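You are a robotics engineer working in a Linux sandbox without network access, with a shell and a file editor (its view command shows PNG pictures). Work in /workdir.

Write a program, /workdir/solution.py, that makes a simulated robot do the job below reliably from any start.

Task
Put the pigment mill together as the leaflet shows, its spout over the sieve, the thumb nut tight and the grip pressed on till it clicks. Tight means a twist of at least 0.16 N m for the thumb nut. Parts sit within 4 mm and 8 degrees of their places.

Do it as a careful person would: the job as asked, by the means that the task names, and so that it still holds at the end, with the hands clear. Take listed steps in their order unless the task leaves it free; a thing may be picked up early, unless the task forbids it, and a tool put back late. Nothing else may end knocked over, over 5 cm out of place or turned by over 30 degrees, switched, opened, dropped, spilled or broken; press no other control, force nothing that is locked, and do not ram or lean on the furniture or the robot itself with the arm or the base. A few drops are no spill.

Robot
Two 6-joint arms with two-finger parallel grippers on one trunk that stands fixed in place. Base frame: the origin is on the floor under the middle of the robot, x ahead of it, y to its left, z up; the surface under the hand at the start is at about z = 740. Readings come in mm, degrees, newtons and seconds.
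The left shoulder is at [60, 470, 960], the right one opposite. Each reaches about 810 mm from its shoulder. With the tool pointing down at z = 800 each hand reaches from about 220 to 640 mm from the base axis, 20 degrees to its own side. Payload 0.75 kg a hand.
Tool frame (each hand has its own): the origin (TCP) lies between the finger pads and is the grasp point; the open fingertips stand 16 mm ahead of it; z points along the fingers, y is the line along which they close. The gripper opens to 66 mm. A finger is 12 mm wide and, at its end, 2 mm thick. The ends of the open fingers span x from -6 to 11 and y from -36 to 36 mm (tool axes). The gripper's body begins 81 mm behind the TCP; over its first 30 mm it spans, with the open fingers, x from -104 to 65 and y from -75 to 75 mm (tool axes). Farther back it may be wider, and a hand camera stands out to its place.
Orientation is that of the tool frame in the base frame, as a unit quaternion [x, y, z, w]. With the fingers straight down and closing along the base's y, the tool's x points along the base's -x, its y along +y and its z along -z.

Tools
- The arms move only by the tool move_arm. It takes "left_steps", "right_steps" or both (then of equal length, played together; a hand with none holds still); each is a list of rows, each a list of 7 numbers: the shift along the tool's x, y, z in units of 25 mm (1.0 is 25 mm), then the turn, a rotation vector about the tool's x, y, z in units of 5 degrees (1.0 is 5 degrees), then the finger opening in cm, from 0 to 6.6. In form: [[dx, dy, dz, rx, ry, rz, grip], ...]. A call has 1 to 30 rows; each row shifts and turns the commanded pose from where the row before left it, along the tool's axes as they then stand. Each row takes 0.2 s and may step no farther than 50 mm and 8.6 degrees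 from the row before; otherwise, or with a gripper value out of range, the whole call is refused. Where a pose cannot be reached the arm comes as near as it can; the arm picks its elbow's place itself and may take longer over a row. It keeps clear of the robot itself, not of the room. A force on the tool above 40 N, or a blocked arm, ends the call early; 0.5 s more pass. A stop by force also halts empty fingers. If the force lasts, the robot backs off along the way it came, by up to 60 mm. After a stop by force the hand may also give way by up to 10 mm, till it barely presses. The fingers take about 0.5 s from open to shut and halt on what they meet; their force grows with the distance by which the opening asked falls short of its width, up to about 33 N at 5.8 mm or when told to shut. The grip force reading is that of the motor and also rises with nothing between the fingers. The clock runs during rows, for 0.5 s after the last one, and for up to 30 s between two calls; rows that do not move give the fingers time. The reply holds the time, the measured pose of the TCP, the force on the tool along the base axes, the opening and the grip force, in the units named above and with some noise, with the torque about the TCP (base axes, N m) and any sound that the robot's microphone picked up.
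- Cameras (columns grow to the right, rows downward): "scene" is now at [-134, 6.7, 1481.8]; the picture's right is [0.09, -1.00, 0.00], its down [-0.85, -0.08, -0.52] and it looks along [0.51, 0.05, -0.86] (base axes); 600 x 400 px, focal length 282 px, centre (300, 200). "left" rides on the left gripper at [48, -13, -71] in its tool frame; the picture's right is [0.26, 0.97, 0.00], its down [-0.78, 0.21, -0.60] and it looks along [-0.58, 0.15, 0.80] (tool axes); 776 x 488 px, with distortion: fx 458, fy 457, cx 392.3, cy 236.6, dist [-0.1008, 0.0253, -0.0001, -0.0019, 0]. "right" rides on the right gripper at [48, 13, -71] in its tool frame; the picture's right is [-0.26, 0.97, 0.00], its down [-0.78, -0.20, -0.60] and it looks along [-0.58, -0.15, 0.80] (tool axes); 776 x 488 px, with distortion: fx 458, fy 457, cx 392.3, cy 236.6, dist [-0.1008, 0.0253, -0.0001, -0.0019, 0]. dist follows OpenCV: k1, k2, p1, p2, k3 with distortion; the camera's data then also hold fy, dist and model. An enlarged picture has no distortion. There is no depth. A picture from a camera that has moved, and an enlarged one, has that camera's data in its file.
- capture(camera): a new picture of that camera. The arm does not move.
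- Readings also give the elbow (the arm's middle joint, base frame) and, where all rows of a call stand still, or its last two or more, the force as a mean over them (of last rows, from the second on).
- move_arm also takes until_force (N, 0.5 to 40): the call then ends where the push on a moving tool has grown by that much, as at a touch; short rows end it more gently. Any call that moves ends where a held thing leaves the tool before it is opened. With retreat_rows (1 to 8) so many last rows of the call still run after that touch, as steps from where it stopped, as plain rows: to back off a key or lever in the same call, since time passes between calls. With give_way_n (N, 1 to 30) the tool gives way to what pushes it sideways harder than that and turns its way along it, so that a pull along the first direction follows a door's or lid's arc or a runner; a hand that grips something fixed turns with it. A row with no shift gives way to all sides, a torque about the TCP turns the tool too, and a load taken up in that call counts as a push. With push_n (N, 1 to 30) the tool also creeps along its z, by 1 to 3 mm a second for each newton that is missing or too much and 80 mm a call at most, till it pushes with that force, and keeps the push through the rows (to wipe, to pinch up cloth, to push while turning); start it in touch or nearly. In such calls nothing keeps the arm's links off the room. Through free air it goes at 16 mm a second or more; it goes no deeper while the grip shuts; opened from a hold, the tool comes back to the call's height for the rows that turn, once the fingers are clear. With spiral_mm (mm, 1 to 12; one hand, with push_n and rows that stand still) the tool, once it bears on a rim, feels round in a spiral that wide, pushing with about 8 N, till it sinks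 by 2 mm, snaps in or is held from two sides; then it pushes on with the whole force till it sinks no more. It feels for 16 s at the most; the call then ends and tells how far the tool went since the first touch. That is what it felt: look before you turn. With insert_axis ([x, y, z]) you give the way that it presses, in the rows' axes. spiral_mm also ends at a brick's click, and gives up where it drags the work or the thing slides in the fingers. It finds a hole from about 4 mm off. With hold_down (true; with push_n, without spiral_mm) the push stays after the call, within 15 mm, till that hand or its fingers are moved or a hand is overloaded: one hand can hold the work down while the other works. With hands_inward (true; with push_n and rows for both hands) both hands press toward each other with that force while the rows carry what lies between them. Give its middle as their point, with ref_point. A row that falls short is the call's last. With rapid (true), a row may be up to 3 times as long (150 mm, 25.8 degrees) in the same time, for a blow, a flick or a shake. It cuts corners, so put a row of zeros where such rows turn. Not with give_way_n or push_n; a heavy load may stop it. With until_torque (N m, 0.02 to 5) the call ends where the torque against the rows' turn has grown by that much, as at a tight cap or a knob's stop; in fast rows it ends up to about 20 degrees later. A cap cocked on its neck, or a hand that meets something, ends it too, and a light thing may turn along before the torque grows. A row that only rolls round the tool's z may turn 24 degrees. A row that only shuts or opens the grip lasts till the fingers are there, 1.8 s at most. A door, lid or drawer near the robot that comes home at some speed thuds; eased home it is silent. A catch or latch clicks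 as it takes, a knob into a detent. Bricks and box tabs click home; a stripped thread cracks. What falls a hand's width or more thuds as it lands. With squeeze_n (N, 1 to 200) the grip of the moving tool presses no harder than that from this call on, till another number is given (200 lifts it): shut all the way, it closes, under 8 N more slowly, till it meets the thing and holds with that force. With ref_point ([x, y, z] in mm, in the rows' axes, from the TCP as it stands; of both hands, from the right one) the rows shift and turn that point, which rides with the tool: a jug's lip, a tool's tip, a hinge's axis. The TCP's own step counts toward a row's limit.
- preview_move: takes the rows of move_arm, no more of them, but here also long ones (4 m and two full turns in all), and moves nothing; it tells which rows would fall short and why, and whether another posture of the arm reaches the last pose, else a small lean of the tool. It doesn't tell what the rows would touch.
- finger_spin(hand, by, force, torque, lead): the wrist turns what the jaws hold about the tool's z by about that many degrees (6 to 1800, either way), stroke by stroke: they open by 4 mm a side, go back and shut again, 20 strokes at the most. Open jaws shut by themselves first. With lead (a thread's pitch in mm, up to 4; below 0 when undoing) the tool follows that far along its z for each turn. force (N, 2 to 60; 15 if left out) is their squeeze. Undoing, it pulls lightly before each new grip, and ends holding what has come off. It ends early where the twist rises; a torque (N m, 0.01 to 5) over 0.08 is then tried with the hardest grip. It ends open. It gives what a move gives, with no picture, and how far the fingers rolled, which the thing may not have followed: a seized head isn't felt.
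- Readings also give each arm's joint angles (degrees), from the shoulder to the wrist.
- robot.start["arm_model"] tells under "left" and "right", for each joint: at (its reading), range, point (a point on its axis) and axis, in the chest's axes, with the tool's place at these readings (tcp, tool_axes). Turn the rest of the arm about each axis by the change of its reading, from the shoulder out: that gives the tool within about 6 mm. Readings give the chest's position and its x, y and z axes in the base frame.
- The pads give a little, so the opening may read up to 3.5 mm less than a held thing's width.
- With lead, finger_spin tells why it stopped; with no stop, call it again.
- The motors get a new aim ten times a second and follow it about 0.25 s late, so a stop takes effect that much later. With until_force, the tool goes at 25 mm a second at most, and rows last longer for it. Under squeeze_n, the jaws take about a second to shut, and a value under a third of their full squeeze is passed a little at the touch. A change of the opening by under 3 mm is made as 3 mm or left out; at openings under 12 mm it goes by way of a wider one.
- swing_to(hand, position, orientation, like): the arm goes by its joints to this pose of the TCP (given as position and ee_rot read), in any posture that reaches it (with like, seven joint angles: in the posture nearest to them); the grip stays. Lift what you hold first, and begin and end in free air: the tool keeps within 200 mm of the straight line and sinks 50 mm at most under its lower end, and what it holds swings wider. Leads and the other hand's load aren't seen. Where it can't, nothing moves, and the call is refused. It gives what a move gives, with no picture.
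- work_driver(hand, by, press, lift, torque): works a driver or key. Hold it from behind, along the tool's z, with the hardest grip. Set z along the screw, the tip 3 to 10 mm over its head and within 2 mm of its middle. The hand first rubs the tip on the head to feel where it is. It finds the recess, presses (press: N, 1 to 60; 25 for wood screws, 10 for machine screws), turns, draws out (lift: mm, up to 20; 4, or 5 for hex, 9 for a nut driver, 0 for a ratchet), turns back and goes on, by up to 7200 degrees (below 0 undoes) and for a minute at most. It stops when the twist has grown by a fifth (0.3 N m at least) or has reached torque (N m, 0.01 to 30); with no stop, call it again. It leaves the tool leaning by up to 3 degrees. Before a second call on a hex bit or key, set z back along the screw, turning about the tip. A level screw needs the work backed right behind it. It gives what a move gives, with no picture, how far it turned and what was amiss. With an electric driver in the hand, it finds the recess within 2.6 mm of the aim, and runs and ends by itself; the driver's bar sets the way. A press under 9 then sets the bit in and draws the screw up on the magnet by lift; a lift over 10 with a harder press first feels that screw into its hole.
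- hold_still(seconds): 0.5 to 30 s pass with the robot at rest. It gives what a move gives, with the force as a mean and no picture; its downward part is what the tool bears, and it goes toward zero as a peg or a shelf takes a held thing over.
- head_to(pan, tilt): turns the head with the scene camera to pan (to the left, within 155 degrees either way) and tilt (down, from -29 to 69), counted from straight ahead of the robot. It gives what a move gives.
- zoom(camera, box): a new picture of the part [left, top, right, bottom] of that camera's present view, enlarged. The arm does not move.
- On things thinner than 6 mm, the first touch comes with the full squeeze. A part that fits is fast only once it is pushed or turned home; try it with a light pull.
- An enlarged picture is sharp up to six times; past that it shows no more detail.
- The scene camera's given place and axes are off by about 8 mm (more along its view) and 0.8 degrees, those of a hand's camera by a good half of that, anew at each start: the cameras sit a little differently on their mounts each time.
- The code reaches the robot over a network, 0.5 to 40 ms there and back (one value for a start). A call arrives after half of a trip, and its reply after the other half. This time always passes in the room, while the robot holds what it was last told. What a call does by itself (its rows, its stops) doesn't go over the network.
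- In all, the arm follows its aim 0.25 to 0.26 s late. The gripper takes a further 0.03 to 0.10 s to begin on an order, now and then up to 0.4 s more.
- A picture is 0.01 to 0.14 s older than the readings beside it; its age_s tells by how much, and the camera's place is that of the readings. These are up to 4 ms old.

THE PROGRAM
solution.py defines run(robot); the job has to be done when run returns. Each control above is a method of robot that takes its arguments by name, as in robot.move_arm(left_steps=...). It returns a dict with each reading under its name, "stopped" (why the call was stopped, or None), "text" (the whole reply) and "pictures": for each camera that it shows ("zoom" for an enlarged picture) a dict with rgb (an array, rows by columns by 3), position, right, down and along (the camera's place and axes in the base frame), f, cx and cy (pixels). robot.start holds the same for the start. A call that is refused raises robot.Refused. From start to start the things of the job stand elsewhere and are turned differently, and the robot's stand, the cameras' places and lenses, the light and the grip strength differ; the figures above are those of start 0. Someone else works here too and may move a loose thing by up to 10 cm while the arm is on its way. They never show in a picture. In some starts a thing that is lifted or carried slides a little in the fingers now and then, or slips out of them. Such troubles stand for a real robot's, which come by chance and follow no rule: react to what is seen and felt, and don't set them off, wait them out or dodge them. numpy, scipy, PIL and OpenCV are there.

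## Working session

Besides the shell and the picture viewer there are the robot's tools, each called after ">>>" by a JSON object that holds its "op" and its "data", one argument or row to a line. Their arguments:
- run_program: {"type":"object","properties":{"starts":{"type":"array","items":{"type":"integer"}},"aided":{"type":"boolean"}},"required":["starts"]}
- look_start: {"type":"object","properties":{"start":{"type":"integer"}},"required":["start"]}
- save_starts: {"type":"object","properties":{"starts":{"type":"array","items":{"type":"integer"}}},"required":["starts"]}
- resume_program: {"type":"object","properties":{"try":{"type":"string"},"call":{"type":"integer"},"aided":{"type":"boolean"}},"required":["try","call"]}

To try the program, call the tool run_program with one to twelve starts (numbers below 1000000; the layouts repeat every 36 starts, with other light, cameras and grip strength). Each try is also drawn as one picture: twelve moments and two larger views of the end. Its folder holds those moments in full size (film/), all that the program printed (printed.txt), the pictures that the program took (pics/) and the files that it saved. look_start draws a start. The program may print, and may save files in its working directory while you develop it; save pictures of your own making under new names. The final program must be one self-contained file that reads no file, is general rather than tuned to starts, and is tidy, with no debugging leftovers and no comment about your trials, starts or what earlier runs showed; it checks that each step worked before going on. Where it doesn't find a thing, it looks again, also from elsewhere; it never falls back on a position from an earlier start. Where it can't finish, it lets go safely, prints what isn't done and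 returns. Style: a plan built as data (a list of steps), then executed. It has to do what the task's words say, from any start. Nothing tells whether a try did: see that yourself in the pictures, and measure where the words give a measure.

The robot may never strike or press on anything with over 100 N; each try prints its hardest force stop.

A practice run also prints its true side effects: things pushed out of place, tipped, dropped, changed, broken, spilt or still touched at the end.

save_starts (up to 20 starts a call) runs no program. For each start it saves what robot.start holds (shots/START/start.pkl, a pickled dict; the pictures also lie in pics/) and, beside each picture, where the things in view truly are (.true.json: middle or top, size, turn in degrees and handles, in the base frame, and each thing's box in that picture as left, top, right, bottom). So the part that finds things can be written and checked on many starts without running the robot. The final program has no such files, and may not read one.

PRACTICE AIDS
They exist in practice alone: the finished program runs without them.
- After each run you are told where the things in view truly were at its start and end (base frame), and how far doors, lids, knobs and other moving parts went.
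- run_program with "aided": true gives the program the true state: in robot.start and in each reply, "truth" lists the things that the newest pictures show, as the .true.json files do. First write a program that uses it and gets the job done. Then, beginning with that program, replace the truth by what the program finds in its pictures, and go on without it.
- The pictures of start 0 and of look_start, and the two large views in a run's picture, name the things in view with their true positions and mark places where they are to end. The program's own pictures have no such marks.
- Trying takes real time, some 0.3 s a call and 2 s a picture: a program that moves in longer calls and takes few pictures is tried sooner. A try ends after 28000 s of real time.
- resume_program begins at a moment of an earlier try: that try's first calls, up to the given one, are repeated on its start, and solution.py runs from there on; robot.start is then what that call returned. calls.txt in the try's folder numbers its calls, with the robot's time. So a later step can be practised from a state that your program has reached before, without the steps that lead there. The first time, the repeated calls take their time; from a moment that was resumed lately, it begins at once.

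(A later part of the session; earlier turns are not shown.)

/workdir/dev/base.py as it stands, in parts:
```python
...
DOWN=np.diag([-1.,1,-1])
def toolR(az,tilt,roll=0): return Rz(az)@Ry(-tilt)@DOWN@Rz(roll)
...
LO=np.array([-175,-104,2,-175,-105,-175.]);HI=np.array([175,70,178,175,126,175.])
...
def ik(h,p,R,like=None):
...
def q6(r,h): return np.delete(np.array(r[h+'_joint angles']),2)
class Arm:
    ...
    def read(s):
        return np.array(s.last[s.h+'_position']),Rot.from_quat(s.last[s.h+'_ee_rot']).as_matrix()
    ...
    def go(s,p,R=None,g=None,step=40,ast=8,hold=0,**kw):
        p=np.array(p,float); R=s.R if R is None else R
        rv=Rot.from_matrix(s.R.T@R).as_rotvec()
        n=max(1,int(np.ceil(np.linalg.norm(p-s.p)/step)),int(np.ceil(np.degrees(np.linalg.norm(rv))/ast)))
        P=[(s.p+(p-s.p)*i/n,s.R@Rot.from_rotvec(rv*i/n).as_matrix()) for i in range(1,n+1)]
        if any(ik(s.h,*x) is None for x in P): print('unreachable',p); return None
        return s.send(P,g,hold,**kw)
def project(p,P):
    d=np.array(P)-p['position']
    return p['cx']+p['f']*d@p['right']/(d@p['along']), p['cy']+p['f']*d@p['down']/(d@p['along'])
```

```bash
cd /workdir; cat dev/base.py > solution.py; cat >> solution.py <<'E'
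def run(robot):
    rng=np.random.default_rng(1)
    T={t['name']:t for t in robot.start['truth']}
    L,Rr=Arm(robot,'left'),Arm(robot,'right')
    L.go([300,430,1060],DOWN); r=Rr.go([300,-430,1060],DOWN)
    D=[]
    def snap(cam,tag,box=None,A=None):
        r=robot.capture(camera=cam) if box is None else robot.zoom(camera=cam,box=box)
        p=list(r['pictures'].values())[0]
        rr=A.last if A else r
        D.append(dict(tag=tag,cam=cam,pic=p,read={k:v for k,v in rr.items() if k not in('pictures','truth')},cmd=(A.p,A.R,A.q) if A else None))
        return p
    c0=np.array(T['crank arm']['centre'])+[-65,253,0]
    robot.head_to(pan=np.degrees(np.arctan2(c0[1],c0[0]+130)),tilt=50)
    p=snap('scene','scene')
    u,v=project(p,[c0[0],c0[1],820]); snap('scene','stand',[u-54,v-36,u+54,v+36])
    for n,t in T.items():
        if n in ('mill leaflet','blue work t-shirt','mill work board','mill stand'): continue
        u,v=project(p,t['centre']); snap('scene',n,[u-48,v-32,u+48,v+32])
    for A in (L,Rr):
        s=1 if A is L else -1
        az0=np.degrees(np.arctan2(c0[1]-470*s,c0[0]-60))
        k=0
        while k<16:
            az=az0+rng.uniform(-45,45); tilt=rng.uniform(-15,45); roll=0
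            R=toolR(az,tilt,roll)
            look=R@np.array([-0.58,0.15*s,0.8]); tgt=np.array([c0[0],c0[1]+10,820])
            p=tgt-look*rng.uniform(130,230)
            if p[2]<850 or (p[2]<960 and np.hypot(p[0]-c0[0],p[1]-c0[1]-41)<80): continue
            q=ik(A.h,p,R,A.q)
            if q is None or (q<LO+5).any() or (q>HI-5).any() or q[2]<10: continue
            if A.go(p,R) is None: continue
            k+=1
            print(A.h,(q6(A.last,A.h)-A.q).round(1),(A.read()[0]-A.p).round(1),A.last[A.h+'_force'],A.last['stopped'])
            snap(A.h,'stand',A=A)
        A.go([300,430*s,1060],DOWN)
        A.go([400,330*s,1000],DOWN)
        for g in (6.6,5,3,1.5,0):
            A.go(A.p,g=g,hold=5); snap(A.h,'finger',A=A); print(A.last[A.h+'_width'],A.last[A.h+'_grasp_force'])
        A.go(A.p,g=6.6,hold=3)
        for n in (['copper pan','grey bed stone','red runner stone','brass collar'] if A is L else ['china cup','brass sieve','crank arm','thumb nut','wooden grip']):
            c=np.array(T[n]['centre']); az0=np.degrees(np.arctan2(c[1]-470*s,c[0]-60))
            for az,tilt in ((0,-20),(-60,0),(60,0),(0,25)):
                R=toolR(az0+az,tilt); look=R@np.array([-0.58,0.15*s,0.8])
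                p=c-look*(110 if n in('copper pan','crank arm') else 60); p[2]=max(p[2],830)
                q=ik(A.h,p,R,A.q)
                if q is None or (q<LO+5).any() or (q>HI-5).any() or q[2]<10 or np.hypot(p[0]-c0[0],p[1]-c0[1]-41)<140 or p[1]>c0[1]+380: continue
                if A.go(p,R) is None: continue
                snap(A.h,n,A=A)
            A.go([min(A.p[0],400),A.p[1],A.p[2]+80],toolR(az0,0))
        A.go([300,430*s,1060],DOWN)
    pickle.dump(dict(D=D,T=T),open('data.pkl','wb'))
E
```

```text
(no output)
```

>>> {"op": "run_program", "data": {
  "starts": [13,15],
  "aided": true
}}

```text
start 13: the program ran to its end; ended at 193 s after 185 calls; force stops 0; side effects: none; picture: runs/004_start13/film.png
truly, at the start (base frame, mm): china cup middle [318.0, -202.0, 769.0], turned -153.0 degrees; brass sieve middle [307.0, 10.0, 762.0], turned -121.0 degrees; copper pan middle [507.0, 254.0, 763.0], turned 105.0 degrees; grey bed stone middle [388.0, 370.0, 768.0], turned 5.0 degrees; red runner stone middle [357.0, 230.0, 769.0], turned 116.0 degrees; crank arm middle [539.0, -253.0, 780.0], turned -90.0 degrees; brass collar middle [344.0, 145.0, 759.0], turned -165.0 degrees; thumb nut middle [314.0, -86.0, 760.0], turned 107.0 degrees; wooden grip middle [442.0, -378.0, 765.0], turned -107.0 degrees; mill stand middle [474.0, 0.0, 835.0], turned -90.0 degrees; mill work board middle [444.0, 5.0, 751.0], turned -90.0 degrees; mill leaflet middle [736.0, -15.0, 873.0], turned -84.0 degrees; blue work t-shirt middle [482.0, 552.0, 784.0], its own corners (two of the hem, then the upper outer ends) [[576.0, 560.0, 744.0], [472.0, 533.0, 742.0], [563.0, 681.0, 752.0], [551.0, 493.0, 741.0]], the middle of its top edge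 [372.0, 584.0, 744.0], 12% lying open
truly, at the end (base frame, mm): china cup middle [318.0, -202.0, 769.0], turned -153.0 degrees; brass sieve middle [307.0, 10.0, 762.0], turned -121.0 degrees; copper pan middle [507.0, 254.0, 763.0], turned 105.0 degrees; grey bed stone middle [388.0, 370.0, 768.0], turned 5.0 degrees; red runner stone middle [357.0, 230.0, 769.0], turned 116.0 degrees; crank arm middle [539.0, -253.0, 780.0], turned -90.0 degrees; brass collar middle [344.0, 145.0, 759.0], turned -165.0 degrees; thumb nut middle [314.0, -86.0, 760.0], turned 107.0 degrees; wooden grip middle [442.0, -378.0, 765.0], turned -107.0 degrees; blue work t-shirt middle [482.0, 552.0, 784.0], its own corners (two of the hem, then the upper outer ends) [[576.0, 560.0, 744.0], [472.0, 533.0, 742.0], [563.0, 681.0, 752.0], [551.0, 493.0, 741.0]], the middle of its top edge [372.0, 584.0, 744.0], 12% lying open
9] None
left [-0.3  1.6 -1.2 -0.1  0.7  0.3] [ 4.4  0.1 -8.5] [5.5, -8.6, 0.4] None
left [ 0.2 -0.4  0.7  0.2 -0.5  0.3] [-2.7 -0.3 -0.1] [-6.5, 3.2, 0.4] None
left [-0.6  1.1 -0.6  0.6  0.5 -1.3] [ 3.5  1.  -5.1] [6.4, -3.8, -2.0] None
left [-0.2 -0.3  0.9 -0.2 -0.4 -0.6] [ 1.3  2.  -0.8] [-7.7, 8.8, -2.7] None
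left [ 0.1  1.4 -0.9 -0.7  0.5  0.4] [ 2.1 -0.6 -7.6] [6.5, -8.0, 1.9] None
left [ 0.3  1.  -0.9 -0.4  0.8  0. ] [ 0.8 -2.3 -2.7] [4.7, -5.0, -0.1] None
left [-0.1 -0.1  0.8 -0.2 -0.4 -0.1] [ 0.6  2.7 -2.1] [-1.6, 7.0, 0.3] None
left [ 0.3  0.2 -0.7 -0.3  0.3  0.6] [-0.6 -1.8  1.7] [-7.9, 8.8, -2.6] None
left [-0.2 -0.  -0.  -0.3  0.1 -0.7] [1.5 1.8 0.5] [-7.2, 9.5, -3.2] None
left [-0.2  1.  -0.3 -0.   0.6 -0.4] [ 1.3  1.  -6.5] [3.7, -7.1, -1.9] None
left [-0.1 -0.6  0.6 -0.2 -0.1  0.5] [-1.2  2.1  1.1] [-7.8, 3.4, -1.0] None
left [ 0.   1.2 -1.1 -0.3  0.5  0.3] [ 2.9 -1.4 -4.1] [7.4, -4.7, 0.2] None
left [-0.2 -0.5  0.8 -0.1 -0.4 -0.7] [0.6 2.1 0.2] [-5.2, 8.2, -1.9] None
left [ 0.1  0.9 -0.7 -0.1  0.9  0.3] [ 0.1 -0.4 -4.1] [4.8, -6.6, -0.4] None
left [ 0.  -1.   0.4 -0.3 -0.2  0.2] [-0.2  1.   5.5] [0.1, -0.5, 1.9] None
66.1 0.1
50.2 0.0
30.0 0.0
14.8 0.1
0.0 19.5
right [-0.1 -0.7  0.7  0.1  0.1  0.4] [-1.2 -2.8  2.4] [-8.2, -8.4, -3.4] None
right [ 0.1 -0.  -1.1 -1.   0.7  0.9] [2.9 3.4 5.6] [1.3, 0.9, 1.5] None
right [-0.2  1.3 -1.1  0.5  0.7 -0.8] [ 2.9  2.8 -4.7] [5.6, 4.9, -2.6] None
right [-0.3 -0.5  0.5 -0.1 -0.4 -0.5] [ 1.8 -2.2  1.5] [-2.5, -6.4, 0.5] None
right [-0.1  1.5 -3.2  0.5  1.6  0.1] [-0.3  1.   1.2] [-5.3, -5.0, -1.5] None
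right [ 0.2  1.1 -0.5 -0.   0.4  0.1] [-0.   1.3 -6.4] [6.5, 6.5, 0.0] None
right [-0.5 -0.7  1.1  0.1 -0.6 -0.7] [ 2.4 -4.   0.4] [-1.9, -8.5, -0.2] None
right [   0.4   -0.6    0.6  180.    67.8 -179.5] [-3.6  1.3  2.2] [-5.5, -1.8, 1.5] None
right [-0.3 -1.   1.2 -0.  -0.3 -0.3] [-0.4 -4.8  2.4] [-2.1, -6.3, 1.6] None
right [ 0.3 -0.6  1.  -0.6 -0.4  0.2] [-1.4 -1.2  0.8] [-5.2, -8.2, -1.6] None
right [ 0.   0.1 -0.3  0.2  0.1  0.4] [-0.3  0.7  0.7] [-9.2, -9.4, -3.3] None
right [-0.3  0.8  0.2  0.3 -0.4 -0.5] [ 1.1 -1.2 -8.6] [4.7, 9.0, -1.3] None
right [ 0.1  1.  -0.5  0.2 -0.3  0. ] [ 1.3  2.2 -5.7] [5.1, 5.0, -1.7] None
right [ 0.   0.9  0.6  0.4 -0.2  0.1] [ -3.4  -0.6 -10.7] [0.9, 1.2, -4.0] None
right [-0.2 -0.7  0.7  0.4  0.  -0.8] [-1.  -2.7  1.7] [-4.3, -6.3, -0.4] None
right [ 0.2 -0.2  0.1  0.2  0.3  0.6] [-2.9  0.9  0.7] [-9.7, -8.7, -2.3] None
66.1 0.1
50.2 0.0
30.0 0.0
14.8 0.1
0.0 19.3

start 15: the program ran to its end; ended at 183 s after 175 calls; force stops 0; side effects: none; picture: runs/004_start15/film.png
truly, at the start (base frame, mm): china cup middle [454.0, -272.0, 769.0], turned -76.0 degrees; brass sieve middle [442.0, -177.0, 762.0], turned 40.0 degrees; copper pan middle [565.0, 352.0, 763.0], turned 70.0 degrees; grey bed stone middle [371.0, 292.0, 768.0], turned -170.0 degrees; red runner stone middle [546.0, 186.0, 769.0], turned 177.0 degrees; crank arm middle [539.0, -253.0, 780.0], turned -90.0 degrees; brass collar middle [458.0, 190.0, 759.0], turned -15.0 degrees; thumb nut middle [342.0, 17.0, 760.0], turned -16.0 degrees; wooden grip middle [487.0, -384.0, 765.0], turned 82.0 degrees; mill stand middle [474.0, 0.0, 835.0], turned -90.0 degrees; mill work board middle [444.0, 5.0, 751.0], turned -90.0 degrees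; mill leaflet middle [733.0, 8.0, 873.0], turned -84.0 degrees; blue work t-shirt middle [482.0, 552.0, 784.0], its own corners (two of the hem, then the upper outer ends) [[576.0, 560.0, 744.0], [472.0, 533.0, 742.0], [563.0, 681.0, 752.0], [551.0, 493.0, 741.0]], the middle of its top edge [372.0, 584.0, 744.0], 12% lying open
truly, at the end (base frame, mm): china cup middle [454.0, -272.0, 769.0], turned -76.0 degrees; brass sieve middle [442.0, -177.0, 762.0], turned 40.0 degrees; copper pan middle [565.0, 352.0, 763.0], turned 70.0 degrees; grey bed stone middle [371.0, 292.0, 768.0], turned -170.0 degrees; red runner stone middle [546.0, 186.0, 769.0], turned 177.0 degrees; crank arm middle [539.0, -253.0, 780.0], turned -90.0 degrees; brass collar middle [458.0, 190.0, 759.0], turned -15.0 degrees; thumb nut middle [342.0, 17.0, 760.0], turned -16.0 degrees; wooden grip middle [487.0, -384.0, 765.0], turned 82.0 degrees; blue work t-shirt middle [482.0, 552.0, 784.0], its own corners (two of the hem, then the upper outer ends) [[576.0, 560.0, 744.0], [472.0, 533.0, 742.0], [563.0, 681.0, 752.0], [551.0, 493.0, 741.0]], the middle of its top edge [372.0, 584.0, 744.0], 12% lying open
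1.1 -0.1  0.3  0.7] [ 2.1 -2.  -9.8] [5.6, -9.8, 0.6] None
left [-0.  -0.6  0.6 -0.1 -0.2  0.1] [-2.1  1.3  2.1] [-6.9, 2.8, 0.9] None
left [-0.3  0.7 -0.4  0.2  0.4 -0.6] [ 1.2  0.4 -4. ] [5.7, -3.0, -3.6] None
left [-0.1 -0.5  0.9  0.  -0.8 -0.2] [0.9 0.2 0.3] [-7.5, 9.6, -2.0] None
left [ 0.2  1.1 -0.3 -0.4  0.2  0.5] [ 0.1 -0.9 -7.8] [8.1, -8.6, 1.9] None
left [ 0.3  0.8 -0.6 -0.6  0.7  0. ] [-0.2 -1.1 -3.3] [4.8, -5.6, -0.4] None
left [-0.  -0.4  0.4  0.1  0.2 -0.7] [-0.7  2.   2.1] [-3.6, 7.9, 0.2] None
left [ 0.2  0.3 -0.4 -0.2  0.3  0.5] [-0.4 -0.9 -0.5] [-9.0, 9.5, -3.3] None
left [ 0.1  2.7 -6.  -0.4  2.6 -0.2] [ 2.  -2.9  4.1] [0.3, 1.0, 1.0] None
left [ 0.   1.5 -1.4  0.1  1.4 -0.4] [ 1.6 -1.7 -5.6] [3.4, -7.3, -0.6] None
left [ 0.1 -0.9  0.7 -0.1  0.   0.7] [-3.1  0.6  3.6] [-6.2, 4.2, -0.4] None
left [ 0.1  0.9 -0.9 -0.4  0.5  0.7] [ 1.9 -1.4 -2.6] [7.4, -3.7, -0.2] None
left [-0.1 -0.  -0.  -0.2  0.1 -0.4] [ 1.   0.9 -0.1] [-6.0, 8.8, -3.3] None
left [ 0.3  1.1 -0.7 -0.1  0.5  0.4] [-0.5 -2.5 -5.1] [4.3, -6.7, -1.4] None
left [-0.2 -0.2 -0.8 -0.7  0.6  0.5] [ 3.7 -0.2  5.7] [0.0, -0.1, 3.4] None
65.9 0.1
49.9 0.0
30.1 0.0
15.0 0.1
0.0 24.5
right [-0.2  0.5 -1.1 -0.   1.   0.5] [ 1.4 -1.5  1.3] [-8.0, -8.1, -3.6] None
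right [ 0.  -0.  -0.8 -1.1  0.4  0.6] [3.1 1.1 3.1] [2.4, 2.0, 2.4] None
right [ 0.1  0.9 -0.5 -0.1 -0.  -0.2] [ 0.6  1.7 -4.5] [4.3, 3.7, -3.7] None
right [-0.1  0.1 -0.2 -0.4  0.1 -0.4] [ 2.  -0.3  0.3] [-2.1, -6.2, -0.2] None
right [-0.1 -1.4  3.3  0.2 -1.7  0.5] [-0.9 -1.  -2.8] [-8.1, -8.8, -2.9] None
right [ 0.2  2.1 -2.3 -0.6  1.2  0.6] [ 4.4  2.9 -6.3] [7.2, 7.3, 0.4] None
right [-0.2 -0.2  0.4 -0.3  0.2 -0.7] [ 1.7 -2.8 -0.2] [-2.3, -8.6, -0.1] None
right [ 1.000e-01 -1.100e+00  7.000e-01  1.790e+02  6.790e+01 -1.786e+02] [-2.6 -2.3  3.7] [-4.9, -3.0, 1.8] None
right [-0.3 -0.5  0.4 -0.   0.  -0.7] [ 2.  -2.6  2.4] [-2.0, -5.9, 1.5] None
right [ 0.3  0.2 -0.7 -0.7  0.8  0.3] [-0.1  0.   1.6] [-4.9, -9.7, -1.5] None
right [ 0.2 -0.3  0.3 -0.1  0.2  0.9] [-2.1 -0.3  1.5] [-9.3, -9.5, -2.5] None
right [-0.2  0.5  0.5 -0.1 -0.1 -0.1] [ 0.7 -2.8 -6.9] [2.7, 8.2, -1.6] None
right [ 0.1  0.7 -0.5 -0.6  0.1  0.5] [ 1.4  0.5 -4. ] [4.8, 5.5, -1.8] None
right [-0.4  0.8  0.5 -0.  -0.1  0.2] [-0.4 -3.9 -9.4] [-0.1, 0.8, -3.7] None
right [-0.2 -0.6  0.9 -0.2 -0.3 -0.5] [ 0.  -4.  -0.4] [-3.9, -7.1, 0.4] None
right [ 0.1  0.   0.  -0.1  0.1  0.7] [-0.8  0.1 -0.1] [-10.0, -8.7, -2.1] None
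65.9 0.0
49.9 0.0
30.1 0.1
15.0 0.1
0.0 24.7
```

```bash
cd /workdir; cat > dev/show.py <<'E'
import pickle,sys,numpy as np,cv2
def grid(ims,out,cols=3,w=None,labels=None):
    w=w or 1950//cols
    ims=[cv2.resize(np.ascontiguousarray(im),(w,int(im.shape[0]*w/im.shape[1])),interpolation=cv2.INTER_AREA if im.shape[1]>w else cv2.INTER_CUBIC) for im in ims]
    h=max(im.shape[0] for im in ims)
    W=np.zeros((h*((len(ims)+cols-1)//cols),w*cols,3),np.uint8)
    for i,im in enumerate(ims):
        if labels: cv2.putText(im,str(labels[i]),(4,16),0,0.55,(0,255,0),1,cv2.LINE_AA)
        W[h*(i//cols):h*(i//cols)+im.shape[0],w*(i%cols):w*(i%cols)+w]=im
    cv2.imwrite(out,W[...,::-1])
E
python3 - <<'E'
import sys; sys.path.insert(0,'dev')
from show import *
D=pickle.load(open('runs/004_start13/data.pkl','rb'))['D']
print([(i,d['cam'][0],d['tag']) for i,d in enumerate(D)])
I=[i for i,d in enumerate(D) if d['cam']=='right' and d['tag'] in('china cup','brass sieve','crank arm','thumb nut','wooden grip')]
grid([D[i]['pic']['rgb'][:330,130:650] for i in I],'m.png',4,labels=I)
I=[11,13,15,18,20,22,27,29,31]
grid([D[i]['pic']['rgb'] for i in I],'m2.png',3,labels=I)
E
```

```text
[(0, 's', 'scene'), (1, 's', 'stand'), (2, 's', 'china cup'), (3, 's', 'brass sieve'), (4, 's', 'copper pan'), (5, 's', 'grey bed stone'), (6, 's', 'red runner stone'), (7, 's', 'crank arm'), (8, 's', 'brass collar'), (9, 's', 'thumb nut'), (10, 's', 'wooden grip'), (11, 'l', 'stand'), (12, 'l', 'stand'), (13, 'l', 'stand'), (14, 'l', 'stand'), (15, 'l', 'stand'), (16, 'l', 'stand'), (17, 'l', 'stand'), (18, 'l', 'stand'), (19, 'l', 'stand'), (20, 'l', 'stand'), (21, 'l', 'stand'), (22, 'l', 'stand'), (23, 'l', 'stand'), (24, 'l', 'stand'), (25, 'l', 'stand'), (26, 'l', 'stand'), (27, 'l', 'finger'), (28, 'l',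 'finger'), (29, 'l', 'finger'), (30, 'l', 'finger'), (31, 'l', 'finger'), (32, 'l', 'copper pan'), (33, 'l', 'copper pan'), (34, 'l', 'copper pan'), (35, 'l', 'copper pan'), (36, 'l', 'grey bed stone'), (37, 'l', 'grey bed stone'), (38, 'l', 'grey bed stone'), (39, 'l', 'red runner stone'), (40, 'l', 'red runner stone'), (41, 'l', 'red runner stone'), (42, 'l', 'red runner stone'), (43, 'l', 'brass collar'), (44, 'l', 'brass collar'), (45, 'l', 'brass collar'), (46, 'l', 'brass collar'), (47, 'r', 'stand'), (48, 'r', 'stand'), (49, 'r', 'stand'), (50, 'r', 'stand'), (51, 'r', 'stand'), (52, 'r', 'stand'), (53, 'r', 'stand'), (54, 'r', 'stand'), (55, 'r', 'stand'), (56, 'r', 'stand'), (57, 'r', 'stand'), (58, 'r', 'stand'), (59, 'r', 'stand'), (60, 'r', 'stand'), (61, 'r', 'stand'), (62, 'r', 'stand'), (63, 'r', 'finger'), (64, 'r', 'finger'), (65, 'r', 'finger'), (66, 'r', 'finger'), (67, 'r', 'finger'), (68, 'r', 'china cup'), (69, 'r', 'china cup'), (70, 'r', 'china cup'), (71, 'r', 'china cup'), (72, 'r', 'brass sieve'), (73, 'r', 'brass sieve'), (74, 'r', 'brass sieve'), (75, 'r', 'brass sieve'), (76, 'r', 'crank arm'), (77, 'r', 'crank arm'), (78, 'r', 'crank arm'), (79, 'r', 'crank arm'), (80, 'r', 'thumb nut'), (81, 'r', 'thumb nut'), (82, 'r', 'thumb nut'), (83, 'r', 'thumb nut'), (84, 'r', 'wooden grip'), (85, 'r', 'wooden grip'), (86, 'r', 'wooden grip'), (87, 'r', 'wooden grip')]
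```

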